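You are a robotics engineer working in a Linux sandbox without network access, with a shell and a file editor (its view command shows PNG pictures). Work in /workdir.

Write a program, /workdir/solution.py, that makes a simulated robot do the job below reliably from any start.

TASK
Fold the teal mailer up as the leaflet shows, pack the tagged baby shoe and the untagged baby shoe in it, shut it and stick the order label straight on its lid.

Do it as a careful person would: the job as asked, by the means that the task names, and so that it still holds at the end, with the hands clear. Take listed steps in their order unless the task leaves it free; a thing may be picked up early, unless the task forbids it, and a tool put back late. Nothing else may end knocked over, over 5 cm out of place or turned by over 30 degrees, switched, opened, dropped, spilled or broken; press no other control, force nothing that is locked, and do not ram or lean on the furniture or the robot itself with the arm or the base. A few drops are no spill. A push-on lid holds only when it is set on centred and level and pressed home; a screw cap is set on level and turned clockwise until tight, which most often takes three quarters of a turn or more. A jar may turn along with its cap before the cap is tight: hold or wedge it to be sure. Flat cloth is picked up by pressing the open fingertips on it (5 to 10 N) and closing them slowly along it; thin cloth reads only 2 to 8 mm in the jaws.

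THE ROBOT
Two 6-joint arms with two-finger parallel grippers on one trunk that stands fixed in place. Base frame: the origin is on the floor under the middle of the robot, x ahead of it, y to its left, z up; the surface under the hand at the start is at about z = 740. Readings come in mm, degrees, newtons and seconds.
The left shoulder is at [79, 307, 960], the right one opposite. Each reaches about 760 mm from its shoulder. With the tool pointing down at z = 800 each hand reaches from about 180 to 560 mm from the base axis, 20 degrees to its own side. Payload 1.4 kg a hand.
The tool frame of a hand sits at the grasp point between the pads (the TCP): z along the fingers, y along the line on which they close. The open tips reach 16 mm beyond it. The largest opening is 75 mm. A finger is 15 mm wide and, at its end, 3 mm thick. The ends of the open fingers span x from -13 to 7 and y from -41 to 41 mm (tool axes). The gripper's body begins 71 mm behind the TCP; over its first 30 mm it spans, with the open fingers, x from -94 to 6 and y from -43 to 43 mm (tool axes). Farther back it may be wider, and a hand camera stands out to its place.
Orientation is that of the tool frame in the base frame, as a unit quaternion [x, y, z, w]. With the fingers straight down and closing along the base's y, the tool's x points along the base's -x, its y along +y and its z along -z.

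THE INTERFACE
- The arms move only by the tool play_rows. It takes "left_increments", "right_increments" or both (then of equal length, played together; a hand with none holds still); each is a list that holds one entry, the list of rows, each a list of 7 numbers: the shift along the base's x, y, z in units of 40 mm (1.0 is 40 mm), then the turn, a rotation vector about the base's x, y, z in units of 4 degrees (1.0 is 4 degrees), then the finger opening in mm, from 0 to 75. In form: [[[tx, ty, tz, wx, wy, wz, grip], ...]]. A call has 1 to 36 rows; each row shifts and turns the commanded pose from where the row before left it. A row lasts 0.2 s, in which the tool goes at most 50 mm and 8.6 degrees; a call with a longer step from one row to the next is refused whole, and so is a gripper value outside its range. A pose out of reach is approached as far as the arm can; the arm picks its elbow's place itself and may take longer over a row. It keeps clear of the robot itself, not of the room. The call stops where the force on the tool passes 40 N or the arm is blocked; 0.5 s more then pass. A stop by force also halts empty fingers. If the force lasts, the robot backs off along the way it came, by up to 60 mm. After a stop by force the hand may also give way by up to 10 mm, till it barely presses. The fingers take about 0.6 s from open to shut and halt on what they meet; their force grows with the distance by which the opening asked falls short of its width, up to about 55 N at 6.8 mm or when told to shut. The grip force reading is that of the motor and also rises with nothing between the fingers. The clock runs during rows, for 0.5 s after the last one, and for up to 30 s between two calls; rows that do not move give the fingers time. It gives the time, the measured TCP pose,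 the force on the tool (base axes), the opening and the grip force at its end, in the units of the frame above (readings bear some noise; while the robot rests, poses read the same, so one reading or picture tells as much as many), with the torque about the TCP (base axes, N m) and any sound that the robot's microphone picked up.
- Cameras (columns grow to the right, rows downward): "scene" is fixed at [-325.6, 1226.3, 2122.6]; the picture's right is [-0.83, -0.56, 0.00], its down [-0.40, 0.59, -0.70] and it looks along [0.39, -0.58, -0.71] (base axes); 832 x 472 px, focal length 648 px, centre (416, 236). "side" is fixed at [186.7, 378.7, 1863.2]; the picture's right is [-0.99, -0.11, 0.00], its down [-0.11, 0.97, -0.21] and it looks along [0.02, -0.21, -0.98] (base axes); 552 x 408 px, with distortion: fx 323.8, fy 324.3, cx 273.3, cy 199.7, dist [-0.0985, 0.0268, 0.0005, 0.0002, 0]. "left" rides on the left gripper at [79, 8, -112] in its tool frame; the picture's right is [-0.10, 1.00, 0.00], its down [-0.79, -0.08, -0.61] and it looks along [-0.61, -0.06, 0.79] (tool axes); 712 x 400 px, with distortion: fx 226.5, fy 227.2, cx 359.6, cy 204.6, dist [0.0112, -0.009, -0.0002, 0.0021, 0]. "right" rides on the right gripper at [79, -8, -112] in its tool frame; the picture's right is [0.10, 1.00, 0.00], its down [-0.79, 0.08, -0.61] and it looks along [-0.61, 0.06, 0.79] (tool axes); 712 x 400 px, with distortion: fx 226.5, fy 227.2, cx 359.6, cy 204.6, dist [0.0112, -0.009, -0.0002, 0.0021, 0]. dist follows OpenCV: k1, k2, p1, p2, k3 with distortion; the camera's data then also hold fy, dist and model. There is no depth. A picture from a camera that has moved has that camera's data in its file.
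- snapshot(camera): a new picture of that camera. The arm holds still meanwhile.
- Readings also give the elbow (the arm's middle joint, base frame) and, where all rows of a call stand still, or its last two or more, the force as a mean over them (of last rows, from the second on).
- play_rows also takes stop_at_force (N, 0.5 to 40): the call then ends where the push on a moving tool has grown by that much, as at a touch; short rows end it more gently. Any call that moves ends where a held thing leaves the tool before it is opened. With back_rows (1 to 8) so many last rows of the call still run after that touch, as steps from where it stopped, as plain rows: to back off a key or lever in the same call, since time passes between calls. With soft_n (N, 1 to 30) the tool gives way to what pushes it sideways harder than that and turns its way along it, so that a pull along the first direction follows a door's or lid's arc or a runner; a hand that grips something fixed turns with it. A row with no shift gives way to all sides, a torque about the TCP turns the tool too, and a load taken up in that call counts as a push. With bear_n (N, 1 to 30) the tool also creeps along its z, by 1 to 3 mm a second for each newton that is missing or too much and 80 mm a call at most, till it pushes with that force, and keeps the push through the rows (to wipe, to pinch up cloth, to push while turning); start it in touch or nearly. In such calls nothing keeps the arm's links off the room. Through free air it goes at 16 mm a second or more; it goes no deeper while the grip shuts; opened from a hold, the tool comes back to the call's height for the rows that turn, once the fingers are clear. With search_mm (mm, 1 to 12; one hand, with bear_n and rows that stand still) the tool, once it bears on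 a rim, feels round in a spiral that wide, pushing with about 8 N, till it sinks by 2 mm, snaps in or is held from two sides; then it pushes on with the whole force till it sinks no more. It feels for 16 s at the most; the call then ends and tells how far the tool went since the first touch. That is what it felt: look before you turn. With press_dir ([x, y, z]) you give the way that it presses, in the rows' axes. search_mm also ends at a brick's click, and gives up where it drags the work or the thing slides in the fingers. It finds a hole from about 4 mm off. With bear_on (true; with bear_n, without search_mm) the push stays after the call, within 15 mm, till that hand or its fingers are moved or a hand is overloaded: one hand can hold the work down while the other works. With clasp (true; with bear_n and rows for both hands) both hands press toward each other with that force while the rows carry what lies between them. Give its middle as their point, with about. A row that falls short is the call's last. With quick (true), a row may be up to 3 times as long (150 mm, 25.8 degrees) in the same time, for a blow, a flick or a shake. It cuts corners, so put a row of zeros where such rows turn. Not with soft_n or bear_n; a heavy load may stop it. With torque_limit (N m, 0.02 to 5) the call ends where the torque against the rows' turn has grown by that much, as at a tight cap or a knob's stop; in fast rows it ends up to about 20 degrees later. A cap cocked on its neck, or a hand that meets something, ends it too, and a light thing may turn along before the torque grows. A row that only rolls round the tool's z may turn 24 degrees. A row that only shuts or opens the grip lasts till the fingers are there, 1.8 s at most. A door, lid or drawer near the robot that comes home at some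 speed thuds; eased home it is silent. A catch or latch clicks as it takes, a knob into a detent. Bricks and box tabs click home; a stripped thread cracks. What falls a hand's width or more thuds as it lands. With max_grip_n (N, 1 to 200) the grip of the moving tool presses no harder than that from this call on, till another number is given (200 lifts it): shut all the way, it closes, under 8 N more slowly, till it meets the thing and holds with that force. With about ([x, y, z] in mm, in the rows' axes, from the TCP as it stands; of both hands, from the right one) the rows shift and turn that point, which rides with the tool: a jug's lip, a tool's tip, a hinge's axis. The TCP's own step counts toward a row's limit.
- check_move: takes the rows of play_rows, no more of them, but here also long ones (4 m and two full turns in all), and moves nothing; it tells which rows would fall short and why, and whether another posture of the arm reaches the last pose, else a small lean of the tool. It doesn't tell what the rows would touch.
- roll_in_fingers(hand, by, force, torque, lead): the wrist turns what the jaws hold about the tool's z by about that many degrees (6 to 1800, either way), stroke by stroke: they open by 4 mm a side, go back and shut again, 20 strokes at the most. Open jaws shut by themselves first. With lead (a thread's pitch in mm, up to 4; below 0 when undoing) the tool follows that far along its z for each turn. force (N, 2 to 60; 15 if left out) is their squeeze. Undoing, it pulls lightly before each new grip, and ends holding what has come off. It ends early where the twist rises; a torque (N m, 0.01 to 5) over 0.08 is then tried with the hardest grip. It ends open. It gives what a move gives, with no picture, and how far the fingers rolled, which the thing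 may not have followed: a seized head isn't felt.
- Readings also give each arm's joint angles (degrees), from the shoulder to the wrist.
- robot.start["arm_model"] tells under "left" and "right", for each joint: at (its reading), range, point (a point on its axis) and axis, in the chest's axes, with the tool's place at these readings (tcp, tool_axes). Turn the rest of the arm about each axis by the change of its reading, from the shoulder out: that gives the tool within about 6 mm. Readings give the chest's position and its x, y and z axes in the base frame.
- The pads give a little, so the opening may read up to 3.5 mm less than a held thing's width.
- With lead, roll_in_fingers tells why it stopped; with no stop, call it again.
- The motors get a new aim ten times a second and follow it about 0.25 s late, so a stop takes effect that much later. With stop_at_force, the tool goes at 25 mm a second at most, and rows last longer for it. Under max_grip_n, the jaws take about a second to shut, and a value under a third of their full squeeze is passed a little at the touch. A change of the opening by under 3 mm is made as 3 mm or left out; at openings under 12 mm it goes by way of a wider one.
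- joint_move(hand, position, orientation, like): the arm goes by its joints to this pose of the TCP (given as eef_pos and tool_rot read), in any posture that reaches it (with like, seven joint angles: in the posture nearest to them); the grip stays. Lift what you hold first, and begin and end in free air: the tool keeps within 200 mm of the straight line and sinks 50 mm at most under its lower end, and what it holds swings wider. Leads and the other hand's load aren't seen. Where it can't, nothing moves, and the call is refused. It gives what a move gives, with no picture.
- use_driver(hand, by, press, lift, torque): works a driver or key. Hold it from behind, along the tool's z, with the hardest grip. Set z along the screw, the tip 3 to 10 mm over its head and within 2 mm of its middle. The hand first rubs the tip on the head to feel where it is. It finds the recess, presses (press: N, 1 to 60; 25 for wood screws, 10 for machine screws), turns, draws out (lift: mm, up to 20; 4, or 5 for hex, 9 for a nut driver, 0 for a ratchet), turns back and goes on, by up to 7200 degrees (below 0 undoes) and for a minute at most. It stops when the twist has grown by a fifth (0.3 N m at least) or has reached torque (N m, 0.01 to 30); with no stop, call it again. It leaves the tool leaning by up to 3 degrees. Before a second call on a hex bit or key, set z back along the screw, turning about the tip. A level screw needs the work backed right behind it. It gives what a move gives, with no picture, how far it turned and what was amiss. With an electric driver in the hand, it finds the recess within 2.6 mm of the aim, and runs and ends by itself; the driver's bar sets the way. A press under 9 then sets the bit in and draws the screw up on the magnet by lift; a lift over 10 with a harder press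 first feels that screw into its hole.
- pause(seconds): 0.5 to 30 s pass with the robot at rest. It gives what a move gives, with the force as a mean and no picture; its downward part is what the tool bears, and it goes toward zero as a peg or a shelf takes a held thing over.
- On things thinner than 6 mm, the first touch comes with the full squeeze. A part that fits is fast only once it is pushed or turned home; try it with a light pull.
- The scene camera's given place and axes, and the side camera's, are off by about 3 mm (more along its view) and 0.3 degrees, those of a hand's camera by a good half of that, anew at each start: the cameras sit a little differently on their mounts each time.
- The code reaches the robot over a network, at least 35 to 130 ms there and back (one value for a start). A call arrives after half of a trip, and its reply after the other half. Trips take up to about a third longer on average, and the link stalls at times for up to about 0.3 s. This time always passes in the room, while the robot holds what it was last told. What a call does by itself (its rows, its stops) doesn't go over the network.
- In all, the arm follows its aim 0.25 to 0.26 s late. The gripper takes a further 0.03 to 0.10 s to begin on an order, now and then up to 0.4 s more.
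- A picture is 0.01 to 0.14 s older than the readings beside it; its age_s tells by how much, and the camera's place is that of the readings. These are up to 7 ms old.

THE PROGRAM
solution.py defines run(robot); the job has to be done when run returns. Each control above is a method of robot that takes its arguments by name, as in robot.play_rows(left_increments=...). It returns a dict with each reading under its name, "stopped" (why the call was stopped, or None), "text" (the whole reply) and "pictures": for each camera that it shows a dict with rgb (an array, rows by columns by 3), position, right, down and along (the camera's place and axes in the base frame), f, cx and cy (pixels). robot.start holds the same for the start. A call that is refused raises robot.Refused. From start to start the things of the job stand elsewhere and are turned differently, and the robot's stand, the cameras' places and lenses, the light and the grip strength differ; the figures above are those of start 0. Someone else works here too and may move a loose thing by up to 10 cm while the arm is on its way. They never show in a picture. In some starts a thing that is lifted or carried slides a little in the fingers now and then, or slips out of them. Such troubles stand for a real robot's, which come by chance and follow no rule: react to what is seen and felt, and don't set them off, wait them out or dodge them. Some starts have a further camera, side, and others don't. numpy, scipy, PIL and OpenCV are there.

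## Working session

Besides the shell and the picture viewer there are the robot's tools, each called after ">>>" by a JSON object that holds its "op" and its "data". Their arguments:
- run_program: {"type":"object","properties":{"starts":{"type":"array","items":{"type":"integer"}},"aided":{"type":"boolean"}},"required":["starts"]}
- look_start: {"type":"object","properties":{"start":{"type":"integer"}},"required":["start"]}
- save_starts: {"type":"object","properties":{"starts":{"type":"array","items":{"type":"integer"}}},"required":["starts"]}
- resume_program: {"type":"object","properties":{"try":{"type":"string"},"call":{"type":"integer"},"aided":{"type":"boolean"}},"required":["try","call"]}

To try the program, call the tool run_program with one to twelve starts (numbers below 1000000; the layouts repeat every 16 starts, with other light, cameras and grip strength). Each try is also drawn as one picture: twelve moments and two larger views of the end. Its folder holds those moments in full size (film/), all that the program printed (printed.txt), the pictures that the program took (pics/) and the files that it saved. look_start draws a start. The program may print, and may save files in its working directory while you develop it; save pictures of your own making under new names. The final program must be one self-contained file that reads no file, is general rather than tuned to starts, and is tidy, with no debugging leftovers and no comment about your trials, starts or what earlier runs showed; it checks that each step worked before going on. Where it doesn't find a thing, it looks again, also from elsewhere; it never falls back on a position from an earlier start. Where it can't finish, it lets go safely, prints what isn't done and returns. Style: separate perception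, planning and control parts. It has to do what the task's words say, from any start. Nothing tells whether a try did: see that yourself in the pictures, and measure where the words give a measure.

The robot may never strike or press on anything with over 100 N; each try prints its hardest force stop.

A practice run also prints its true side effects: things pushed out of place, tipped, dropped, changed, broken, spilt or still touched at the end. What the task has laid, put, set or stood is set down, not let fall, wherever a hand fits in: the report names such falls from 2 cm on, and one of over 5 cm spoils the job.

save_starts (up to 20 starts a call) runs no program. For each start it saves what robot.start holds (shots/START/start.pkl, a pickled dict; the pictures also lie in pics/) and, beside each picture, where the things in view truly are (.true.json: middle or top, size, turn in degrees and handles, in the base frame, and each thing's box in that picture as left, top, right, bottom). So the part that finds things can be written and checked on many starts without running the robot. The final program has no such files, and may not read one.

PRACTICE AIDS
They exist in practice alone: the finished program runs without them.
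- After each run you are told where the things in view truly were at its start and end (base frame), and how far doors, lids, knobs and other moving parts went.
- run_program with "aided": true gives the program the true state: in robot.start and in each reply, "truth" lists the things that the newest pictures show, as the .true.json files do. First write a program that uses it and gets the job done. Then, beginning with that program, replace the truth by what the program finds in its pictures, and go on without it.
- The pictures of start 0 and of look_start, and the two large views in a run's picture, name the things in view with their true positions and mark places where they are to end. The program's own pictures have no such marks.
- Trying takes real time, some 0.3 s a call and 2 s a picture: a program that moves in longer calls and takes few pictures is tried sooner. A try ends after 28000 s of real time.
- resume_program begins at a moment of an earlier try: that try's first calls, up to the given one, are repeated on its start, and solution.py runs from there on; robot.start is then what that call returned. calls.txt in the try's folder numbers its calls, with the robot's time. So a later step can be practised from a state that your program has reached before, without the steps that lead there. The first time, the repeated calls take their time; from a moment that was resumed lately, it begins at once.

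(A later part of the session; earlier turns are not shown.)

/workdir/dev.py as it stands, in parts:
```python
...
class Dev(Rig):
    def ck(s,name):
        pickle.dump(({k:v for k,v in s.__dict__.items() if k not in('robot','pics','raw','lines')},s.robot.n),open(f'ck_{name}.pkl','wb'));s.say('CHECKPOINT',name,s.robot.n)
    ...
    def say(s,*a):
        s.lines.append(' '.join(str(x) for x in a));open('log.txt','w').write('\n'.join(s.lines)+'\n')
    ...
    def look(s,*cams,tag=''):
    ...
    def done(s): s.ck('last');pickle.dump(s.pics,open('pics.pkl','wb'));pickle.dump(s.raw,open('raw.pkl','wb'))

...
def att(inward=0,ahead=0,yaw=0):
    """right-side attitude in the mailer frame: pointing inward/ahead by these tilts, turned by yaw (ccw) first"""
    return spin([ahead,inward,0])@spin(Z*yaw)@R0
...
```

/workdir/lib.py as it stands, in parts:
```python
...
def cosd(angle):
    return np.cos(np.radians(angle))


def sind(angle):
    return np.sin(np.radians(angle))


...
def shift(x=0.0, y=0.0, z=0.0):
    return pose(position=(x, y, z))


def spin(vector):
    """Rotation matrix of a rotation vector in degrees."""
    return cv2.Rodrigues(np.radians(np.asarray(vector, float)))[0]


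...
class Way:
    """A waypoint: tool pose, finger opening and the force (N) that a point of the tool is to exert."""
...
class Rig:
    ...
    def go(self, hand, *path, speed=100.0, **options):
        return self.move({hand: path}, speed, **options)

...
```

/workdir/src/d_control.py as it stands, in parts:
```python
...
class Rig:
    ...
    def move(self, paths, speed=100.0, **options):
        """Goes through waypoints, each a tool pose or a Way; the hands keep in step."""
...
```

```bash
cd /workdir && cat src/d_control.py dev.py solution.py
```

```text
# =============================================================================
# Control
# =============================================================================

class Way:
    """A waypoint: tool pose, finger opening and the force (N) that a point of the tool is to exert."""

    def __init__(self, tool=None, opening=None, push=(0, 0, 0), point=(0, 0, 16)):
        self.tool, self.opening = tool, opening
        self.push, self.point = np.asarray(push, float), np.asarray(point, float)


class Arm:
    """What is known of one arm: its model, its readings and what it was last told."""

    FRICTION = np.array([0.3, 0.4, 0.35, 0.38, 0.44, 0.38])
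    FRICTION_PER_LOAD = np.array([0.04, 0.055, 0.06, 0.15, 0.25, 0.15])
    STIFFNESS = np.radians([80.0, 80.0, 80.0, 10.0, 10.0, 10.0])

    def __init__(self, hand, start):
        self.hand = hand
        self.reading = start
        tool = pose(np.array(start["arm_model"][hand]["tool_axes"]).T, start[hand + "_eef_pos"])
        self.model = ArmModel(hand, invert(tool) @ Picture(start["pictures"][hand]).pose)
        self.opening = min(75.0, self.width)
        self.rebase()

    def read_pose(self):
        return pose(Rotation.from_quat(self.reading[self.hand + "_tool_rot"]).as_matrix(),
                    self.reading[self.hand + "_eef_pos"])

    def posture(self):
        q = inverse(self.hand, self.read_pose())
        return q, gravity_torque(self.hand, q), q - inverse(self.hand, self.command)

    @property
    def tool(self):
        """Where the fingers truly are."""
        return self.model.tool(self.posture())

    @property
    def goal(self):
        """Where the fingers were last sent."""
        return self.model.tool((self.aim, gravity_torque(self.hand, self.aim), 0.0))

    @property
    def width(self):
        return self.reading[self.hand + "_width"]

    @property
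    def force(self):
        return np.array(self.reading[self.hand + "_force"])

    def row_to(self, q, opening, torque):
        """Row that sends the joints to q with this torque, their friction made up for."""
        self.slack = np.clip(self.slack + (q - self.aim) / 0.2, -1, 1)
        self.trim = self.trim * np.exp(-np.abs(q - self.aim) / 8)
        self.aim, self.opening, self.torque = q, opening, torque
        friction = self.FRICTION + self.FRICTION_PER_LOAD * np.abs(torque - gravity_torque(self.hand, q))
        wanted = q + friction * self.slack + self.trim + torque / self.STIFFNESS
        target = forward(self.hand, np.clip(wanted, JOINT_RANGE[:, 0] + 0.5, JOINT_RANGE[:, 1] - 0.5))
        step = (target[:3, 3] - self.command[:3, 3]) / 40
        twist = spin_vector(target[:3, :3] @ self.command[:3, :3].T) / 4
        self.command = target
        return [float(v) for v in (*step, *twist, np.clip(opening, 0, 75))]

    def rebase(self):
        """After a stop the robot's command is where the arm stands."""
        self.command = self.read_pose()
        self.aim = self.posture()[0]
        self.trim, self.slack, self.torque = np.zeros((3, 6))


class Rig:
    """Both arms: moves through true poses, and pictures with true camera poses."""

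    def __init__(self, robot):
        self.robot = robot
        self.arms = {hand: Arm(hand, robot.start) for hand in HANDS}
        self.cameras = list(robot.start["pictures"])

    def __getitem__(self, hand):
        return self.arms[hand]

    def take(self, reply):
        for arm in self.arms.values():
            arm.reading = reply
        return reply

    def snapshot(self, camera):
        picture = Picture(self.robot.snapshot(camera=camera)["pictures"][camera])
        if camera in HANDS:
            picture.taken_by(self[camera])
        return picture

    def play(self, tracks, **options):
        """Plays lists of (joint angles, opening, torque), one per hand. False if the robot stopped early."""
        count = len(next(iter(tracks.values())))
        for first in range(0, count, 36):
            rows = {hand + "_increments": [[self[hand].row_to(*step) for step in track[first:first + 36]]]
                    for hand, track in tracks.items()}
            reply = self.take(self.robot.play_rows(**rows, **options))
            if reply["stopped"] or "out of reach" in reply["text"]:
                for hand in tracks:
                    self[hand].rebase()
                return False
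        return True

    def move(self, paths, speed=100.0, **options):
        """Goes through waypoints, each a tool pose or a Way; the hands keep in step."""
        tracks = {hand: [] for hand in paths}
        last = {hand: (self[hand].goal, self[hand].opening, self[hand].torque) for hand in paths}
        for index in range(max(len(path) for path in paths.values())):
            ends = dict(last)
            for hand, path in paths.items():
                if index < len(path):
                    way = path[index] if isinstance(path[index], Way) else Way(path[index])
                    tool = last[hand][0] if way.tool is None else way.tool
                    ends[hand] = (tool, last[hand][1] if way.opening is None else way.opening,
                                  joint_torque(hand, inverse(hand, tool), way.point, way.push))
            gaps = np.array([(*gap(last[hand][0], ends[hand][0]),
                              np.abs((ends[hand][2] - last[hand][2]) / Arm.STIFFNESS).max())
                             for hand in paths]).max(axis=0)
            count = int(max(1, np.ceil(gaps / (0.2 * speed, min(6.0, 0.08 * speed), 1.5)).max()))
            for hand in paths:
                for t in np.arange(1, count + 1) / count:
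                    q = self[hand].model.joints(blend(last[hand][0], ends[hand][0], t))
                    if joint_margin(q) < -3:
                        raise Failed(f"the {hand} hand cannot reach where it is needed")
                    tracks[hand].append((q, *(a + t * (b - a) for a, b in zip(last[hand][1:], ends[hand][1:]))))
            last = ends
        return self.play(tracks, **options)

    def go(self, hand, *path, speed=100.0, **options):
        return self.move({hand: path}, speed, **options)

    def grip(self, hand, opening, **options):
        self.play({hand: [(self[hand].aim, opening, self[hand].torque)] * 2}, **options)
        return self[hand].width

    def settle(self, *hands, within=1.0, tries=4):
        """Trims the commands of free hands until they rest where they were sent."""
        for _ in range(tries):
            off = [self[hand] for hand in hands if gap(self[hand].tool, self[hand].goal)[0] > within]
            if not off:
                break
            for arm in off:
                error = arm.aim - arm.posture()[0]
                behind = error * arm.slack > 0
                arm.trim = np.clip(arm.trim + np.where(behind, 0.9, 0.3) * error, -2.0, 2.0)
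                arm.slack = np.where(np.abs(error) > 0.12, np.sign(error), arm.slack)
            self.play({arm.hand: [(arm.aim, arm.opening, arm.torque)] for arm in off})
from lib import *
import pickle,time
np.set_printoptions(suppress=True,precision=1,linewidth=200)
def facing(z,x):
    z=unit(z);x=unit(np.asarray(x,float)-z*(z@x));return np.array([x,np.cross(z,x),z]).T
SHORT={'front wall':'F','back wall':'B','lid':'lid','tuck flap':'T'}
for s in('left','right'):
    for k,v in (('front ear','fe'),('back ear','be'),('outer wall','o'),('wall top','t'),('inner wall','i'),('lid wing','w')): SHORT[s+' '+k]=s[0].upper()+v
class Counted:
    def __init__(s,robot,n=0): s._r=robot;s.n=n
    def __getattr__(s,k):
        v=getattr(s._r,k)
        if k in('start','Refused'): return v
        def f(**kw):
            s.n+=1
            return v(**kw)
        return f
def resume(robot,run,name):
    import glob
    d,n=pickle.load(open(glob.glob(f'/workdir/runs/{run}*')[0]+f'/ck_{name}.pkl','rb'))
    r=Dev.__new__(Dev);r.__dict__.update(d);r.robot=Counted(robot,n);r.pics=[];r.raw=[];r.lines=[];return r
class Dev(Rig):
    def ck(s,name):
        pickle.dump(({k:v for k,v in s.__dict__.items() if k not in('robot','pics','raw','lines')},s.robot.n),open(f'ck_{name}.pkl','wb'));s.say('CHECKPOINT',name,s.robot.n)
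    def __init__(s,robot,cal='/workdir/tmp/cal3.pkl'):
        super().__init__(Counted(robot));s.start_truth=robot.start.get('truth');s.pics=[];s.raw=[];s.lines=[]
        if cal:
            P,s.B=pickle.load(open(cal,'rb'))
            for h in HANDS: s[h].model.params,s[h].model.finger_shift=P[h]
    def say(s,*a):
        s.lines.append(' '.join(str(x) for x in a));open('log.txt','w').write('\n'.join(s.lines)+'\n')
    def take(s,reply):
        extra=[f'{k}: {v}' for k,v in reply.items() if not k.startswith(('left_','right_','chest','text','clock','truth','pictures','stopped')) and 'joints allow' not in k]
        if reply['stopped'] or extra: s.say('  !',reply['clock'],reply['stopped'],extra)
        s.clock=reply['clock']
        return super().take(reply)
    def at(s,R,tp,p): return s.B@place(R,np.asarray(tp,float),p)
    def way(s,R,tp,p,push=(0,0,0),w=None): return Way(s.at(R,tp,p),w,s.B[:3,:3]@np.array(push,float),tp)
    def rep(s,h,tp,tag=''):
        a=s[h];iB=invert(s.B)
        s.say(tag,h[0],'goal',apply(iB@a.goal,tp),'is',apply(iB@a.tool,tp),'F',iB[:3,:3]@a.force,'w',a.width,'lag',a.posture()[2]);s.raw.append((h,a.posture(),a.force,a.reading[h+'_torque']))
    def look(s,*cams,tag=''):
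        T={}
        for c in cams:
            r=s.robot.snapshot(camera=c);p=Picture(r['pictures'][c])
            if c in HANDS:p.taken_by(s[c])
            s.pics.append((tag,c,p,r.get('truth'),{h:(s[h].tool,s[h].width) for h in HANDS}))
            for t in r.get('truth',[]): T[t['name']]=t
        s.T=T;m=T.get('teal mailer',{})
        s.ang={SHORT[n[12:]]:t['now'] for n,t in T.items() if 'now' in t}
        s.say('LOOK',len(s.pics)-len(cams),tag,m.get('centre'),m.get('yaw'),'tilt',m.get('tilt'),{k:v for k,v in s.ang.items() if abs(v)>0.25})
    def resync(s):
        m=s.T['teal mailer'];c=np.array(m['centre'])
        if not hasattr(s,'B0'): s.B0=s.B.copy();t=[t for t in s.start_truth if t['name']=='teal mailer'][0];s.c0=np.array(t['centre']);s.y0=t['yaw']
        s.B=planar(*(s.B0[:3,3]+c-s.c0)[:2],heading(s.B0)+m['yaw']-s.y0)
    def done(s): s.ck('last');pickle.dump(s.pics,open('pics.pkl','wb'));pickle.dump(s.raw,open('raw.pkl','wb'))

LONG={'F':'front','B':'back','lid':'lid','T':'tuck'}
for s_ in HANDS:
    for k,v in (('front ear','fe'),('back ear','be'),('outer','o'),('top','t'),('inner','i'),('wing','w')): LONG[s_[0].upper()+v]=s_+' '+k
def folds(**kw): return {LONG[k]:v for k,v in kw.items()}
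R0=np.array([[0,-1,0],[-1,0,0],[0,0,-1.]])
def att(inward=0,ahead=0,yaw=0):
    """right-side attitude in the mailer frame: pointing inward/ahead by these tilts, turned by yaw (ccw) first"""
    return spin([ahead,inward,0])@spin(Z*yaw)@R0
def mway(B,hand,R,tp,p,push=(0,0,0),w=None):
    s=-SIDE[hand];M=np.diag([s,1,1.]);N=np.diag([1,s,1.]);tp=N@tp
    return Way(B@place(M@R@N,tp,M@p),w,B[:3,:3]@M@push,tp)
def panel_gaps(m,S):
    out={}
    for n,F in m.panel_frames().items():
        L=apply(invert(F),S[:,:3]);poly=PANELS[n][3].astype(np.float32)
        d=np.array([max(0,-cv2.pointPolygonTest(poly,(float(x),float(y)),True)) for x,y,_ in L])
        g=np.hypot(d,L[:,2]-CARD/2)-S[:,3];out[n]=(g.min(),g.argmin())
    return out
INV={v:k for k,v in LONG.items()}|{'base':'base'}
def audit(tag,ways,m=None,near=6):
    """ways: {hand: Way}"""
    S={};txt=tag
    for h,w in ways.items():
        q=inverse(h,w.tool);S[h]=arm_spheres(h,q,w.opening or 0);qq=q+joint_torque(h,q,w.point,w.push)/Arm.STIFFNESS
        txt+=f' | {h[0]} q{q.round().astype(int)} mg {joint_margin(q):.0f}/{joint_margin(qq):.0f} tab {(S[h][46:,2]-S[h][46:,3]).min()-740:.0f} xmin {(S[h][:-8,0]-S[h][:-8,3]).min():.0f}'
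        if m: txt+=' '+' '.join(f'{INV[n]}:{g:.0f}#{i}' for n,(g,i) in panel_gaps(m,S[h]).items() if g<near)
    if len(S)==2: txt+=f' | hh {clearance(*S.values()):.0f}'
    print(txt)
def _w(s,h,R,tp,p,push=(0,0,0),w=None): return mway(s.B,h,R,np.array(tp,float),np.array(p,float),np.array(push,float),w)
def _now(s,h,tp): sg=-SIDE[h];return (apply(invert(s.B)@s[h].tool,np.array(tp)*(1,sg,1))*(sg,1,1)).round(1)
def _press(s,h,R,xy,f=18,z=CARD,tp=(0,0,16),w=0):
    s.go(h,s.w(h,R,tp,[*xy,z+25],w=w),speed=150);s.settle(h,within=2,tries=2)
    s.go(h,s.w(h,R,tp,[*xy,z+2]),s.w(h,R,tp,[*xy,z],[0,0,-3]),speed=40);s.go(h,s.w(h,R,tp,[*xy,z],[0,0,-f]),speed=40)
Dev.w=_w;Dev.now=_now;Dev.press=_press
_take=Dev.take
def take(s,reply):
    n=len(s.lines);out=_take(s,reply)
    if len(s.lines)>n:
        s.warn=getattr(s,'warn',0)+1
        if s.warn>12: raise Failed('too many warnings')
    return out
Dev.take=take
VAR=[(-2,3.4,.8),(-4,2.8,.8),(-2,4,.8),(-6,3.4,.7)]
def _lift(s,h,R0_,tp,hinge,run,L,k,top,down=5,v=25,var=VAR,mid=30):
    """hinge: point on the crease abreast of the finger; run: flat direction; k: N m per degree"""
    hinge=np.array([*hinge,0.]);run=np.array([*run,0.]);e=hinge+L*run;ax=np.cross(run,Z);mid=mid*58/L
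    for th,F,follow in var:
        R=spin(-th*ax)@R0_
        s.go(h,s.w(h,R,tp,e+9*run+22*Z,w=0),speed=150);s.go(h,s.w(h,R,tp,e+7*run+4*Z),speed=60)
        s.go(h,s.w(h,R,tp,e+7*run,-down*Z),speed=30);out=[s.now(h,tp)]
        s.go(h,s.w(h,R,tp,e,-(F+down*.6)*run-down*Z),speed=20);out.append(s.now(h,tp));r0=np.clip((out[1]-hinge)@run+.7,L-4,L+4)
        def way(a):
            u=run*cosd(a)+Z*sind(a);t=Z*cosd(a)-run*sind(a)
            return s.w(h,spin(ax*follow*min(a,30))@R,tp,hinge+r0*u,k*min(a,.45*a+5.5)*1000/L*t-np.interp(a,[20,60,90],[F,2.2,.8])*u)
        s.go(h,way(0),*[way(a) for a in np.linspace(0,mid,4)[1:]],speed=v);p=s.now(h,tp)-hinge;r=np.hypot(p@run,p[2]);ok=r>r0-5
        s.say('lift',th,F,follow,*out,f'r {r:.1f} a {np.degrees(np.arctan2(p[2],p@run)):.1f}',ok)
        if ok:
            if top>mid: s.go(h,*[way(a) for a in np.linspace(mid,top,int((top-mid)*L/57.3/9)+2)[1:]],speed=40)
            return spin(ax*follow*min(top,30))@R
        s.go(h,s.w(h,R,tp,s.now(h,tp)+5*Z),s.w(h,R,tp,e+12*run+30*Z),speed=100)
    raise Failed('no lift')
Dev.lift=_lift
import sys
sys.path.insert(0,'/workdir')
from dev import *
def run(robot):
    r=resume(robot,'025','held')
    try: exp(r)
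    finally: r.done()
def exp(r):
    h='right';H=att(35,15,10);R=att(-2,20);tp=[3,3,16]
    R=r.lift(h,att(0,20),tp,[83.3,84],[1,0],57.5,.001,30);r.look(h)
    r.go(h,r.w(h,R,tp,[140,84,26]),r.w(h,R,tp,[165,84,30]),speed=60);r.look(h);r.ck('ear')
    if r.ang.get('Rbe',99)<6: return
    tp=[0,-37.5,16]
    def RS(t,ps,ro): return spin(Y*(t-70))@spin(X*ro)@att(70)@spin(Y*-ps)
    R=RS(69,30,0)
    r.go(h,r.w(h,att(35),tp,[170,90,70],w=75),r.w(h,R,tp,[150,95,30]),speed=150)
    r.go(h,r.w(h,R,tp,[148,98,6]),speed=40);r.settle(h,within=1.5,tries=2);r.say(r.now(h,tp));r.look(h)
    r.go(h,r.w(h,R,tp,[98,102,3],[0,0,-.5]),speed=40);r.say(r.now(h,tp));r.look(h)
    r.go(h,r.w(h,R,tp,[92,102,10],[0,0,.7]),r.w(h,R,tp,[70,101,12],[-1,0,1]),speed=25);r.say(r.now(h,tp));r.look(h,'scene');r.ck('under')
    for a,t,ps,ro in((30,69,30,0),(50,69,30,0),(70,68,25,10),(88,68,18,25)):
        r.go(h,r.w(h,RS(t,ps,ro),tp,[70,62+40*cosd(a),40*sind(a)],3*min(a,.45*a+5.5)/40*np.array([0,-sind(a),cosd(a)])),speed=30);r.say(a,r.now(h,tp));r.look(h)
    r.look('scene','left');r.ck('up')
```

View /workdir/start0/pics/000_scene.png

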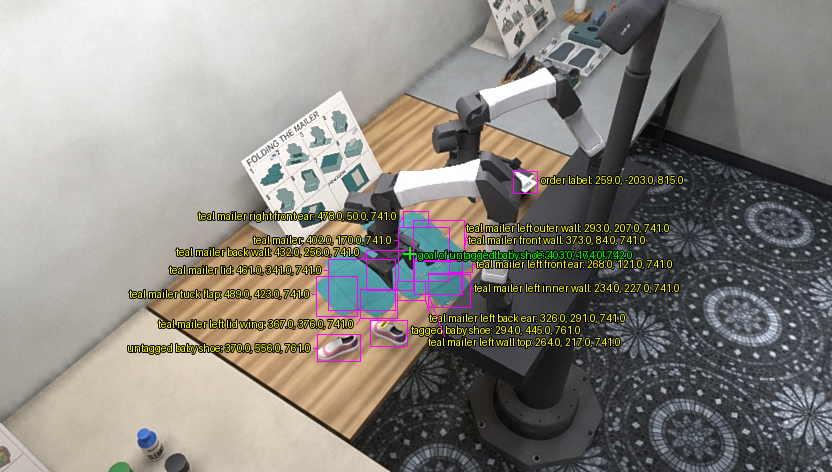

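```bash
cd /workdir && cat src/c_perception.py && cat show.py dry.py util.py && ls runs/027*/ && cat runs/027*/log.txt
```

```text
# =============================================================================
# Perception
# =============================================================================

class Picture:
    """A picture with its camera's lens and pose."""

    def __init__(self, data):
        self.rgb = np.asarray(data["rgb"])
        self.height, self.width = self.rgb.shape[:2]
        self.focal = np.array([data["f"], data.get("fy", data["f"])], float)
        self.centre = np.array([data["cx"], data["cy"]], float)
        self.distortion = np.array(data.get("dist", np.zeros(5)), float)
        axes = np.array([data["right"], data["down"], data["along"]], float).T
        self.pose = pose(Rotation.from_matrix(axes).as_matrix(), data["position"])
        self.hand = self.posture = self.opening = None

    def taken_by(self, arm):
        self.hand, self.posture, self.opening = arm.hand, arm.posture(), arm.width
        self.pose = arm.model.camera(self.posture)

    def project(self, points, camera=None):
        """Pixels of points; those behind the camera or far off its axis come out far outside."""
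        local = apply(invert(self.pose if camera is None else camera), points)
        depth = np.maximum(local[..., 2], 1e-3)
        x, y = local[..., 0] / depth, local[..., 1] / depth
        k1, k2, p1, p2, k3 = self.distortion
        r2 = np.minimum(x * x + y * y, 3.6)
        radial = 1 + r2 * (k1 + r2 * (k2 + r2 * k3))
        xc, yc = np.clip(x, -2, 2), np.clip(y, -2, 2)
        u = x * radial + 2 * p1 * xc * yc + p2 * (r2 + 2 * xc * xc)
        v = y * radial + p1 * (r2 + 2 * yc * yc) + 2 * p2 * xc * yc
        return np.clip(np.stack([u, v], -1) * self.focal + self.centre, -2e4, 2e4)

    def rays(self, pixels, camera=None):
        lens = np.array([[self.focal[0], 0, self.centre[0]], [0, self.focal[1], self.centre[1]], [0, 0, 1]])
        flat = cv2.undistortPoints(np.asarray(pixels, float).reshape(-1, 1, 2), lens, self.distortion)[:, 0]
        return unit(np.c_[flat, np.ones(len(flat))] @ (self.pose if camera is None else camera)[:3, :3].T)

    def at_height(self, pixels, z):
        rays = self.rays(pixels)
        return self.pose[:3, 3] + rays * ((z - self.pose[2, 3]) / rays[:, 2:])

    def inside(self, pixels, border=4):
        return ((pixels >= border) & (pixels <= np.array([self.width, self.height]) - 1 - border)).all(-1)


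def sample(image, pixels):
    """Bilinear values of an image on a two-dimensional array of pixels."""
    pixels = pixels.astype(np.float32)
    return cv2.remap(image, pixels[..., 0], pixels[..., 1], cv2.INTER_LINEAR, borderMode=cv2.BORDER_REPLICATE)


def tealness(rgb):
    rgb = rgb.astype(np.float32)
    return (rgb[..., 1] + rgb[..., 2]) / 2 - rgb[..., 0]


def outline_samples(polygon, spacing=4.0):
    """Points along a counter-clockwise polygon, with their outward normals."""
    points, normals = [], []
    for a, b in zip(polygon, np.roll(polygon, -1, axis=0)):
        length = np.linalg.norm(b - a)
        if length >= 6:
            along = (b - a) / length
            for distance in np.linspace(2.5, length - 2.5, max(1, int(length / spacing))):
                points.append([*(a + along * distance), 0])
                normals.append([along[1], -along[0], 0])
    return np.array(points), np.array(normals)


def edge_normals(picture, camera, points, normals, tangents):
    """Pixels of edge points, and the unit image normals that point out of the shape."""
    pixels = picture.project(points, camera)
    along = picture.project(points + tangents, camera) - pixels
    across = np.c_[along[:, 1], -along[:, 0]] / (np.linalg.norm(along, axis=1, keepdims=True) + 1e-9)
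    outward = ((picture.project(points + normals, camera) - pixels) * across).sum(1)
    return pixels, across * np.sign(outward)[:, None]


def find_edges(image, pixels, normals, span, level=0.0, contrast=12.0):
    """Searches along the normals for a fall from above the level to below it."""
    offsets = np.arange(-span - 3, span + 3.01, 0.5)
    profile = sample(image, pixels[:, None] + normals[:, None] * offsets[None, :, None]) - level
    fall = (profile[:, 4:-8] - profile[:, 8:-4]) * ((profile[:, :-12] > contrast) & (profile[:, 12:] < -contrast))
    best = np.clip(fall.argmax(1), 1, fall.shape[1] - 2)
    before, peak, after = (fall[np.arange(len(best)), best + k] for k in (-1, 0, 1))
    found = (peak > 0.7 * contrast) & (before > 0) & (after > 0)
    fraction = np.clip(0.5 * (before - after) / (before - 2 * peak + after - 1e-6), -1, 1)
    return pixels + normals * (offsets[best + 6] + 0.5 * fraction)[:, None], found


def robust_steps(residuals, count, scale, damping, rounds=4):
    """Gauss-Newton from zero with Cauchy weights; gives the solution and its residuals."""
    x = np.zeros(count)
    for _ in range(rounds):
        r = residuals(x)
        jacobian = np.array([(residuals(x + 1e-3 * e) - r) / 1e-3 for e in np.eye(count)]).T
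        weight = 1 / (1 + (r / scale) ** 2)
        x = x - np.linalg.solve(jacobian.T @ (jacobian * weight[:, None]) + np.diag(damping),
                                jacobian.T @ (weight * r) + damping * x)
    return x, residuals(x)


def fit_blank(picture, camera, spans=(25, 16, 10, 6, 4, 3, 3)):
    """Pose of the camera over the flat blank and the outline points that it sees, or None."""
    image = cv2.GaussianBlur(tealness(picture.rgb), (0, 0), 0.6)
    points, normals = outline_samples(BLANK_OUTLINE)
    tangents = np.cross(Z, normals)
    for span in spans:
        facing = ((camera[:3, 3] - points) * normals).sum(1) > 0
        points[:, 2] = np.where(facing, CARD / 2, CARD)
        pixels, across = edge_normals(picture, camera, points, normals, tangents)
        edges, found = find_edges(image, pixels, across, span)
        found &= picture.inside(pixels)
        if found.sum() < 40:
            return None

        def moved(x):
            return pose(spin(x[:3]) @ camera[:3, :3], camera[:3, 3] + x[3:])

        step, errors = robust_steps(
            lambda x: ((picture.project(points[found], moved(x)) - edges[found]) * across[found]).sum(1),
            6, span / 5, np.array([0.03] * 3 + [0.003] * 3))
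        camera = moved(step)
    good = np.abs(errors) < 1.0
    return (camera, points[found][good]) if good.sum() >= 60 and good.mean() > 0.75 else None


FINGERTIPS = np.array([[5.5, -39.7, 16.0], [5.5, 39.7, 16.0]])


def fingertip_pixels(picture, mount):
    """Pixels of the two open fingertips in a hand camera's picture."""
    image = picture.rgb.max(2).astype(np.float32)
    tips = []
    for u, v in np.round(picture.project(FINGERTIPS, mount)).astype(int):
        patch = cv2.resize(image[v - 14:v + 22, u - 18:u + 18], None, fx=4, fy=4, interpolation=cv2.INTER_CUBIC)
        level = (np.percentile(patch[-40:], 15) + np.median(patch[:24])) / 2
        labels = cv2.connectedComponents((patch < level).astype(np.uint8))[1]
        rows, columns = np.nonzero(labels == np.bincount(labels[-8:].ravel(), minlength=2)[1:].argmax() + 1)
        if len(rows) < 100:
            return np.full((2, 2), np.nan)
        near = (rows >= rows.min() + 6) & (rows < rows.min() + 22)
        tips.append([u - 18.5 + (columns[near].mean() + 0.5) / 4, v - 14.5 + rows.min() / 4])
    return np.array(tips)


def calibrate_fingers(model, pictures):
    """Finds where the camera sits relative to the fingertips."""
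    tips = np.nanmedian([fingertip_pixels(p, model.mount) for p in pictures], axis=0)
    model.finger_shift = least_squares(
        lambda x: np.r_[(pictures[0].project(FINGERTIPS, shift(*x) @ model.mount) - tips).ravel() / 0.3, x / 2.5],
        np.zeros(3)).x


def calibrate_arms(models, views, blank):
    """Fits both arm models and the blank's frame to views (picture, camera over the blank, points)."""
    size = len(ArmModel.PRIOR)
    seen = [(picture, points[::len(points) // 16], camera) for picture, camera, points in views]
    seen = [(picture, points, picture.project(points, camera)) for picture, points, camera in seen]
    start = np.array([blank[0, 3], blank[1, 3], heading(blank)])

    def residuals(x):
        params = dict(zip(HANDS, x[3:].reshape(2, size)))
        frame = planar(*x[:3])
        errors = [(picture.project(apply(frame, points),
                                   models[picture.hand].camera(picture.posture, params[picture.hand]))
                   - pixels).ravel() * 4 / np.sqrt(len(points)) for picture, points, pixels in seen]
        priors = [(params[hand] - ArmModel.PRIOR) / ArmModel.SPREAD for hand in HANDS]
        return np.concatenate(errors + priors + [(x[:3] - start) / (6, 6, 1)])

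    fit = least_squares(residuals, np.concatenate([start] + [models[hand].params for hand in HANDS]), max_nfev=8)
    for hand, params in zip(HANDS, fit.x[3:].reshape(2, size)):
        models[hand].params = params
    return planar(*fit.x[:3]), np.sqrt(2 * fit.cost / len(views)) / 4
import sys,glob,pickle,cv2,numpy as np
sys.path.insert(0,'/workdir')
run=sorted(glob.glob('/workdir/runs/*'))[-1] if sys.argv[1]=='-' else glob.glob(f'/workdir/runs/{sys.argv[1]}*')[0]
P=pickle.load(open(run+'/pics.pkl','rb'));ims=[]
for k in sys.argv[2:]:
    tag,c,p=P[int(k)][:3];im=p.rgb[:,:,::-1]
    if c in('left','right'): im=im[::-1,::-1][100:400,106:606]
    else:
        u,v=p.project(np.array([420,-20,800.])).astype(int);w=int(p.focal[0]/np.linalg.norm(p.pose[:3,3]-[420,-20,800])*290);hh=int(w*.6)
        im=cv2.resize(cv2.getRectSubPix(np.ascontiguousarray(im),(2*w,2*hh),(float(u),float(v))),(500,300),interpolation=cv2.INTER_CUBIC)
    im=(255*(im/255.)**.8).astype(np.uint8).copy();cv2.putText(im,f'{k} {c} {tag}',(4,14),0,.5,(0,255,255),1);ims.append(im)
n=3 if len(ims)!=4 else 2
while len(ims)%n and len(ims)>n: ims.append(ims[0]*0)
cv2.imwrite('/workdir/tmp/o.png',np.vstack([np.hstack(ims[i:i+n]) for i in range(0,len(ims),n)]))
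"""kinematic dry run of solution.py: python3 dry.py [start]"""
import sys,os,runpy
sys.path.insert(0,'/workdir')
import dev
from dev import *
from util import load,truth
class Fake:
    Refused=RuntimeError
    def __init__(s,n):
        s.start=load(n);s.start['truth']=list(truth(n).values());s.r={k:v for k,v in s.start.items() if k.startswith(('left_','right_'))};s.t=0
        s.cmd={h:pose(Rotation.from_quat(s.start[h+'_tool_rot']).as_matrix(),s.start[h+'_eef_pos']) for h in HANDS};s.worst={}
    def reply(s): return dict(s.r,stopped=None,text='',clock=s.t,truth=s.start['truth'],pictures=s.start['pictures'])
    def snapshot(s,camera): return s.reply()
    def pause(s,seconds): return s.reply()
    def play_rows(s,**k):
        for h in HANDS:
            for row in k.get(h+'_increments',[[]])[0]:
                assert np.linalg.norm(row[:3])*40<=50*(3 if k.get('quick') else 1) and np.linalg.norm(row[3:6])*4<=8.6*(3 if k.get('quick') else 1),('row too long',row)
                s.t+=.2
        for h in HANDS:
            a=s.rig[h];q=a.aim;T=forward(h,q);s.r[h+'_eef_pos']=T[:3,3];s.r[h+'_tool_rot']=Rotation.from_matrix(T[:3,:3]).as_quat();s.r[h+'_width']=a.opening
        return s.reply()
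F=Fake(int(sys.argv[1]) if len(sys.argv)>1 else 3)
play=Rig.play;W={}
def checked(s,tracks,**o):
    F.rig=s
    import traceback
    line=[f.lineno for f in traceback.extract_stack() if f.filename.endswith('solution.py')][-1]
    for i in range(len(next(iter(tracks.values())))):
        S={};v={}
        for h in HANDS:
            q,w,tq=tracks[h][i] if h in tracks else (s[h].aim,s[h].opening,s[h].torque)
            qt=q+s[h].model.joint_error(s[h].model.params,gravity_torque(h,q),0.);S[h]=arm_spheres(h,qt,w)
            if h in tracks: v['mg'+h[0]]=(joint_margin(q+tq/Arm.STIFFNESS),6);v['tab'+h[0]]=((S[h][46:,2]-S[h][46:,3]).min()-740,6);v['xmin'+h[0]]=((S[h][:-7,0]-S[h][:-7,3]).min(),130)
        v['hh']=(clearance(*S.values()),15)
        for k,(x,lim) in v.items():
            if x<lim: W[line,k]=min(W.get((line,k),1e9),x)
    return play(s,tracks,**o)
Rig.play=checked
Dev.done=lambda s:None;Dev.ck=lambda s,n:None;Dev.say=lambda s,*a:s.lines.append('')
_look=Dev.look
def look(s,*a,**k):
    _look(s,*a,**k);s.ang={}
Dev.look=look
os.chdir('/workdir/tmp')
try: runpy.run_path('/workdir/solution.py')['run'](F)
finally: print('dry: time',round(F.t),{f'L{l} {k}':round(v) for (l,k),v in W.items()})
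import numpy as np, cv2, json, pickle, glob
from scipy.spatial.transform import Rotation as Rot
def load(s): return pickle.load(open(f'/workdir/shots/{s}/start.pkl','rb'))
def truth(s):
    th={}
    for f in glob.glob(f'/workdir/shots/{s}/pics/*.true.json'):
        for t in json.load(open(f))['things']: th[t['name']]=t
    return th
def K(p): return np.array([[p['f'],0,p['cx']],[0,p.get('fy',p['f']),p['cy']],[0,0,1.]])
def D(p): return np.array(p.get('dist',[0,0,0,0,0]),float)
def Rc(p): return np.array([p['right'],p['down'],p['along']],float).T
def ray(p,uv):
    n=cv2.undistortPoints(np.array(uv,float).reshape(-1,1,2),K(p),D(p)).reshape(-1,2)
    d=np.c_[n,np.ones(len(n))]@Rc(p).T
    return d/np.linalg.norm(d,axis=1,keepdims=True)
def proj(p,X):
    Xc=(np.asarray(X,float).reshape(-1,3)-np.array(p['position']))@Rc(p)
    x=Xc[:,0]/Xc[:,2];y=Xc[:,1]/Xc[:,2];k1,k2,p1,p2,k3=D(p);r2=x*x+y*y
    s=1+k1*r2+k2*r2*r2+k3*r2**3
    xd=x*s+2*p1*x*y+p2*(r2+2*x*x);yd=y*s+p1*(r2+2*y*y)+2*p2*x*y
    return np.c_[p['f']*xd+p['cx'],p.get('fy',p['f'])*yd+p['cy']]
def tri(ps,uvs):
    A=np.zeros((3,3));b=np.zeros(3)
    for p,uv in zip(ps,uvs):
        d=ray(p,uv)[0];M=np.eye(3)-np.outer(d,d);A+=M;b+=M@np.array(p['position'])
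    return np.linalg.solve(A,b)
def onz(p,uv,z):
    d=ray(p,uv);o=np.array(p['position']);return o+d*((z-o[2])/d[:,2])[:,None]
def ortho(p,z,x0=0,x1=900,y0=-650,y1=750,res=2.):
    X,Y=np.meshgrid(np.arange(x1,x0,-res),np.arange(y1,y0,-res),indexing='ij')
    uv=proj(p,np.c_[X.ravel(),Y.ravel(),np.full(X.size,z)]).astype(np.float32)
    return cv2.remap(p['rgb'],uv[:,0].reshape(X.shape),uv[:,1].reshape(X.shape),cv2.INTER_LINEAR)
def loadpic(path):
    p=json.load(open(path[:-4]+'.json'));p['rgb']=cv2.imread(path)[:,:,::-1].copy();return p
def save(path,rgb): cv2.imwrite(path,np.ascontiguousarray(rgb[:,:,::-1]))
calls.txt
ck_ear.pkl
ck_last.pkl
ck_under.pkl
ck_up.pkl
film
film.png
log.txt
pics
pics.pkl
printed.txt
raw.pkl
solution.py
lift -2 3.4 0.8 [146.6  79.6  -0.8] [137.6  79.4  -0.8] r 55.9 a 26.2 True
LOOK 0  [431.0, -43.0, 741.0] -87.0 tilt 0 {'Rbe': 25.6}
LOOK 1  [431.0, -43.0, 741.0] -87.0 tilt 0 {'Rbe': 6.4}
CHECKPOINT ear 13
[148.2  97.1   4.9]
LOOK 2  [431.0, -43.0, 741.0] -87.0 tilt 0 {'Rbe': 6.4}
[102.8 102.1   1.2]
LOOK 3  [431.0, -43.0, 741.0] -87.0 tilt 0 {'Rbe': 17.1}
[ 82.6 103.1   2.4]
LOOK 4  [432.0, -42.0, 741.0] -86.0 tilt 0 {'Rbe': 27.4, 'B': 6.8, 'lid': -0.7}
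CHECKPOINT under 21
30 [ 83.5 100.3   7.3]
LOOK 6  [431.0, -43.0, 741.0] -87.0 tilt 0 {'Rbe': 32.1, 'B': 14.6, 'lid': -0.7}
50 [83.9 93.1 18.3]
LOOK 7  [431.0, -43.0, 741.0] -87.0 tilt 0 {'Rbe': 39.8, 'B': 36.8, 'lid': -0.7}
70 [83.8 82.4 27.1]
LOOK 8  [431.0, -43.0, 741.0] -87.0 tilt 0 {'Rbe': 38.7, 'B': 60.3, 'lid': -0.7}
88 [82.6 68.  31.8]
LOOK 9  [431.0, -43.0, 741.0] -87.0 tilt 0 {'Rbe': 31.3, 'Rw': -1.4, 'B': 86.5, 'lid': -1.5}
LOOK 10  [431.0, -43.0, 741.0] -87.0 tilt 0 {'Rbe': 31.2, 'Rw': -1.4, 'B': 86.5, 'lid': -1.5}
CHECKPOINT up 31
CHECKPOINT last 31
```

```bash
cd /workdir && for r in 018 020 021 022 024 026; do echo == $r; cut -c1-150 runs/$r*/log.txt | head -24; done 2>/dev/null | head -120; cat runs/025*/solution.py | head -30
```

```text
== 018
0 -3 0 3 -84 [140.5  -0.8] (140.7 2.7 3.1) (140.0 8.4 8.6) (139.3 11.9 12.3)
0 -8 0 3 -84 [140.9  -0.9] (140.8 0.4 1.0) (140.7 5.4 6.1) (140.0 9.2 9.8)
0 -12 0 3 -84 [140.5  -1. ] (141.4 0.3 1.0) (140.9 5.7 6.3) (139.8 10.2 11.0)
0 -3 0 4.5 -84 [139.6  -0.6] (140.1 2.6 2.6) (139.7 6.9 6.9) (138.8 11.4 11.9)
0 -8 0 2 -84 [140.8  -0.8] (141.4 1.1 1.6) (135.4 6.0 1.0) X
0 -3 20 3 -84 [140.4  -0. ] (140.8 1.4 1.8) (140.5 5.6 6.2) (139.9 9.2 9.6)
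0 -8 20 3 -84 [140.5  -0.2] (140.6 1.3 1.0) (140.4 5.6 5.2) (139.7 9.4 9.2)
0 -12 20 3 -84 [140.5  -0.3] (141.1 1.4 1.3) (140.6 5.8 5.8) (140.1 9.0 8.9)
0 -3 20 4.5 -84 [139.8   0.1] (139.9 1.7 1.1) (139.7 5.7 5.0) (139.0 10.2 9.6)
0 -8 20 2 -84 [140.6  -0.4] (141.2 1.5 1.3) (135.3 8.6 0.6) X
0 -3 20 3 84 [139.7  -0.1] (140.0 1.5 1.1) (139.9 2.9 2.3) (139.6 5.5 4.3)
0 -8 20 3 84 [139.4  -0.1] (139.9 1.5 1.8) (139.9 2.1 2.2) (139.4 5.3 5.3)
0 -12 20 3 84 [139.2  -0.6] (139.6 1.3 1.7) (139.5 1.7 1.8) (139.4 4.5 4.5)
0 -3 20 4.5 84 [137.4   0.3] (137.5 1.7 2.0) (137.0 3.8 3.4) (136.3 7.4 7.0)
0 -8 20 2 84 [138.1  -0.1] (138.3 1.5 1.3) (138.2 2.0 1.5) (137.9 6.2 5.4)
50 -10 0 3 -84 [144.9   8.7] (145.3 10.2 -0.0) (143.9 10.8 0.0) (136.2 10.1 0.0)
50 -5 0 3 -84 [145.2   5. ] (145.6 6.4 -0.0) X
50 0 0 3 -84 [141.6   0.5] X
50 4 0 3 -84 [141.5  -0.6] (142.2 1.8 2.4) (141.7 5.2 5.6) (141.3 8.9 9.3)
  ! 188.3 None ['the right forearm leant on something, up to 14 N: ']
75 72 0 3 -84 [143.6   1.7] (143.6 1.6 -0.0) (143.5 4.0 2.5) (142.9 8.0 6.3)
  ! 195.2 stopped in row 3 (right hand): the arm was blocked; the commanded pose is now the measured one ['the right forearm leant on something, up to
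  ! 198.2 None ['the right forearm leant on something, up to 31 N: ', 'hardest press of base, trunk or arm so far: 31 N', 'stops so far: 1']
  ! 199.4 None ['the right forearm leant on something, up to 24 N: ', 'hardest press of base, trunk or arm so far: 31 N', 'stops so far: 1']
== 020
lift ['Rbe'] [139.2  82.1  -0.3] 
   4: r 55.2 ang 2.3 lat -0.4 true [1.4] 
   8: r 55.1 ang 5.0 lat 0.0 true [4.3] 
   12: r 54.8 ang 9.2 lat 0.7 true [8.0] 
   16: r 54.5 ang 13.4 lat 0.5 true [12.5] 
   20: r 54.5 ang 16.7 lat 0.8 true [15.1] 
   26: r 39.9 ang 30.4 lat -1.4 true [0.7]
LOOK 6  [432.0, -43.0, 741.0] -86.0 tilt 0 {'Rbe': 0.7}
lift ['Rfe'] [140.7 -84.1  -1.1] 
   24: r 57.2 ang 20.8 lat 0.2 true [21.0] 
   52: r 57.3 ang 49.2 lat 0.3 true [49.7]
LOOK 9  [432.0, -43.0, 741.0] -86.0 tilt 0 {'Rfe': 21.5}
lift ['Ro', 'Rt', 'Ri'] [203.6  -1.9  -1.5] 
   6: r 117.6 ang 4.2 lat -1.2 true [1.1, 3.5, 3.5] 
   12: r 116.5 ang 10.1 lat -1.1 true [2.9, 7.6, 7.4] 
   20: r 115.5 ang 17.7 lat -0.9 true [6.5, 11.6, 11.3] 
   30: r 114.2 ang 28.6 lat -1.6 true [13.2, 17.2, 14.1]
LOOK 14  [432.0, -43.0, 741.0] -86.0 tilt 0 {'Ri': -1.5, 'Rt': 1.4, 'Ro': 0.4, 'Rfe': 21.5}
lift ['F'] [  39.9 -123.5   -0.1] 
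   12: r 59.9 ang 7.0 lat 0.8 true [6.8] 
   24: r 39.8 ang 38.4 lat -8.9 true [0.1]
LOOK 17  [434.0, -42.0, 741.0] -85.0 tilt 0 {'Rfe': 21.5, 'Ro': 0.3, 'Rt': 1.6, 'Ri': -1.4}
CHECKPOINT last 58
== 021
Rbe -5 3.3 25 2 r0 56.1 tip 6.6 true 5.7 + + + + + rest 0.5
Rbe -12 3.3 25 2 r0 56.2 tip 8.8 true 8.3 + + + + + rest -0.0
Rbe -18 3.3 25 2 r0 57.1 tip 9.0 true 9.0 + + + + + rest -0.0
Rbe -12 4.5 25 2 r0 55.7 tip 6.4 true 6.1 + + + + + rest -0.0
Rbe -12 3.3 50 2 r0 55.7 tip 5.9 true 4.9 + + + + + rest 0.1
Rbe -12 3.3 25 5 r0 57.2 tip 6.7 true 6.0 + + + + + rest 0.1
Rbe -8 2.7 25 2 r0 56.1 tip 7.8 true 6.9 + + + + + rest -0.0
F -5 3.3 25 2 r0 62.2 X rest 0.0
F -12 3.3 25 2 r0 50.9 X rest 0.0
F -18 3.3 25 2 r0 54.1 X rest 0.0
F -12 4.5 25 2 r0 35.8 X rest 0.0
F -12 3.3 50 2 r0 48.6 X rest 0.0
F -12 3.3 25 5 r0 62.1 X rest 0.0
F -8 2.7 25 2 r0 54.1 X rest 0.0
CHECKPOINT last 133
== 022
trim [-0.1  0.3 -1.1  1.7 -0.   0.2]
[  48.7 -126.2    1.3] [-0.2 -0.6  0.4]
[  43.9 -100.6    2.8] [0.1 1.1 0.7]
0 0 [ 40.6 -77.2   3.7] [ 0.8 -0.6  4.7] 0.0
trim [ 0.1 -0.1 -1.2  0.6 -0.1 -0.3]
[  48.3 -124.7    1.2] [ 0.1 -0.1 -0.5]
[ 34.4 -82.9   6. ] [0.4 0.1 1.7]
1 0 [ 35.2 -43.7  10.2] [ 0.6 -1.1  2.9] 0.0
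2 3 [ 35.9 -44.1  11.8] [ 0.4 -0.6  2.2] 0.0
3 6 [ 36.7 -43.4  12. ] [ 0.2 -0.6  2.4] 0.0
4 8 [ 36.7 -42.8  12.8] [ 0.2 -0.7  3. ] 0.0
5 10 [ 37.3 -43.3  12.8] [ 0.1 -0.8  3.7] 0.0
6 12 [ 36.7 -43.2  14. ] [ 0.1 -0.7  3.5] 0.0
7 14 [ 36.9 -42.5  14.6] [-0.  -0.8  3.6] 0.0
8 16 [ 37.  -42.4  14.7] [-0.  -0.9  3.9] 0.0
9 18 [ 36.9 -42.1  14.7] [ 0.  -1.   4.1] 0.0
10 20 [ 36.8 -42.   14.7] [ 0.  -1.1  4.4] 0.0
CHECKPOINT last 43
== 024
holder [ 60.2 -18.1  -0.5]
CHECKPOINT held 6
F -2 3.5 25 5 [ 0.  -1.2 -1.2] z0 0.7 r0 39.6 z 1.4 X rest 0.0
F -2 4.5 25 5 [ 3.4 -6.1 -2.4] z0 -0.9 r0 61.7 z -0.6 tip 10.1 true 10.2 + + + rest 0.0
F 0 4 25 7 [ 1.6 -0.2 -0.9] z0 -1.5 r0 62.4 z -0.6 tip 9.2 true 9.9 + X rest 0.0
F -5 4 25 5 [-0.8  1.9 -0.7] z0 1.0 r0 33.4 z 1.0 X rest 0.0
F -2 4 50 4 [ 1.9 -0.3 -1.3] z0 -0.8 r0 62.0 z -0.4 tip 10.5 true 10.9 + X rest 0.2
F -2 4 15 5 [ 4.7 -2.9 -1.1] z0 -1.2 r0 62.8 z -0.3 tip 10.5 true 10.9 + + + rest 0.0
Rbe -2 3.5 25 5 [ 0.6  0.2 -1.2] z0 -0.7 r0 55.0 z -0.6 tip 10.9 true 9.9 + + + rest -0.0
Rbe -2 4.5 25 5 [ 1.6 -1.8 -3. ] z0 -1.0 r0 53.8 z -0.5 tip 10.7 true 9.2 + + + rest -0.0
Rbe 0 4 25 7 [ 1.4 -0.4 -1.8] z0 -1.2 r0 54.9 z -1.0 tip 10.1 true 9.2 + + + rest -0.0
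Rbe -5 4 25 5 [ 1.3  0.2 -0.9] z0 -0.8 r0 55.1 z -0.8 tip 10.7 true 9.6 + + + rest 0.2
Rbe -2 4 50 4 [0.9 0.  1.3] z0 -0.6 r0 55.2 z -0.3 tip 7.8 true 6.9 + + + rest -0.0
Rbe -2 4 15 5 [ 1.6 -2.3 -1.9] z0 -0.6 r0 54.3 z -0.3 tip 10.0 true 8.7 + + + rest -0.0
CHECKPOINT last 119
== 026
lift -2 2.8 0 [146.5  80.   -0.6] [139.7  79.5  -0.4] r 46.3 a 28.5 False
lift -2 3.4 0.8 [148.2  81.1  -0.8] [138.4  79.9  -0.2] r 55.9 a 21.7 True
LOOK 0  [431.0, -43.0, 741.0] -87.0 tilt 0 {'Rbe': 7.8}
LOOK 1  [431.0, -43.0, 741.0] -87.0 tilt 0 {'Rbe': 7.8}
CHECKPOINT ear 20
CHECKPOINT last 20
import sys
sys.path.insert(0,'/workdir')
from dev import *
def run(robot):
    r=Dev(robot)
    try: exp(r)
    finally: r.done()
def exp(r):
    h='right';H=att(35,15,10);R=att(-2,20);tp=[3,3,16]
    r.move({'left':[r.w('left',H,[0,0,16],[50,-25,120],w=0)],h:[r.w(h,R,tp,[148,84,80],w=0)]},speed=200)
    r.press('left',H,[50,-25],22);r.say('holder',r.now('left',[0,0,16]));r.ck('held')
    r.lift(h,R,tp,[83.3,84],[1,0],57.5,.001,52);r.look(h)
    r.go(h,r.w(h,R,tp,[135,84,42]),r.w(h,R,tp,[160,84,30]),speed=60);r.look(h);r.ck('ear')
    tp=[0,-37.5,16]
    def RS(t,ps,ro): return spin(Y*(t-70))@spin(X*ro)@att(70)@spin(Y*-ps)
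    R=RS(69,30,0)
    r.go(h,r.w(h,att(35),tp,[170,90,70],w=75),r.w(h,R,tp,[150,95,30]),speed=150)
    r.go(h,r.w(h,R,tp,[148,98,6]),speed=40);r.settle(h,within=1.5,tries=2);r.say(r.now(h,tp));r.look(h)
    r.go(h,r.w(h,R,tp,[98,102,3],[0,0,-.5]),speed=40);r.say(r.now(h,tp));r.look(h)
    r.go(h,r.w(h,R,tp,[92,102,10],[0,0,.7]),r.w(h,R,tp,[70,101,12],[-1,0,1]),speed=25);r.say(r.now(h,tp));r.look(h,'scene');r.ck('under')
    for a,t,ps,ro in((30,69,30,0),(50,69,30,0),(70,68,25,10),(88,68,18,25)):
        r.go(h,r.w(h,RS(t,ps,ro),tp,[70,62+40*cosd(a),40*sind(a)],3*min(a,.45*a+5.5)/40*np.array([0,-sind(a),cosd(a)])),speed=30);r.say(a,r.now(h,tp));r.look(h)
    r.look('scene','left');r.ck('up')
```

```bash
cd /workdir && cat >> dev.py <<'EOF'
def mf(a,k): return k*min(a,.45*a+5.5)*1000
def arc(s,h,Rf,tp,x,sy,r,angles,inward=0,extra=1.):
    return [s.w(h,Rf(a) if callable(Rf) else Rf,tp,[x,sy*(62+r*cosd(a)),r*sind(a)],extra*mf(a,.003)/r*np.array([0,-sy*sind(a),cosd(a)])-inward*X) for a in angles]
Dev.arc=arc
def _off(s,h,up=60): s.go(h,Way(s[h].goal),Way(shift(0,0,up)@s[h].goal),speed=120)
Dev.off=_off
EOF
cat > solution.py <<'EOF'
import sys
sys.path.insert(0,'/workdir')
from dev import *
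def run(robot):
    r=Dev(robot)
    try: exp(r)
    finally: r.done()
def by_ear(r,h,sy,ahead,ps,top):
    tp=[3,3,16]
    R=r.lift(h,att(0,ahead),tp,[83.3,sy*84],[1,0],57.5,.001,42);r.look(h)
    r.go(h,r.w(h,R,tp,[150,sy*88,36]),speed=60)
    R=att(60)@spin(Y*-ps);tp=[6,-3,16]
    r.go(h,r.w(h,R,tp,[155,sy*100,25]),speed=150);r.go(h,r.w(h,R,tp,[148,sy*100,3]),speed=60);r.look(h)
    r.go(h,r.w(h,R,tp,[92,sy*100,0],[-1.5,0,-1]),speed=40);r.say('root',r.now(h,tp));r.look(h)
    for a in range(15,top+1,15):
        r.go(h,*r.arc(h,R,tp,86,sy,38,[a],inward=2.5),speed=30);r.say(a,r.now(h,tp));r.look(h)
    r.go(h,*r.arc(h,R,tp,92,sy,38,[top*.6,top*.3],extra=0),r.w(h,R,tp,[150,sy*115,10]),speed=60);r.look(h)
def exp(r):
    h='right';H=att(35,0,90)
    r.move({'left':[r.w('left',H,[0,0,16],[55,15,120],w=0)],h:[r.w(h,att(0),[3,3,16],[148,-84,80],w=0)]},speed=200)
    r.press('left',H,[55,15],22);r.say('holder',r.now('left',[0,0,16]));r.ck('held')
    by_ear(r,h,-1,0,25,60);r.ck('F60')
    R=att(0,35,90);tp=[0,-3,16]
    r.go(h,r.w(h,att(30,20,45),tp,[140,-140,40]),r.w(h,R,tp,[35,-135,30]),speed=150)
    r.go(h,r.w(h,R,tp,[35,-122,6]),speed=60);r.look(h)
    r.go(h,*r.arc(h,R,tp,35,-1,44,range(10,101,15)),speed=40);r.say(r.now(h,tp));r.look(h)
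    r.go(h,*r.arc(h,R,tp,35,-1,44,[115,130,143]),speed=40);r.say(r.now(h,tp));r.look(h,'left','scene');r.ck('F146')
    r.go(h,*r.arc(h,R,tp,35,-1,44,[120,90,65],extra=.3),r.w(h,R,tp,[35,-100,90]),speed=60);r.look(h);r.ck('F')
EOF
python3 dry.py
```

```text
dry: time 35 {'L27 hh': 14}
```

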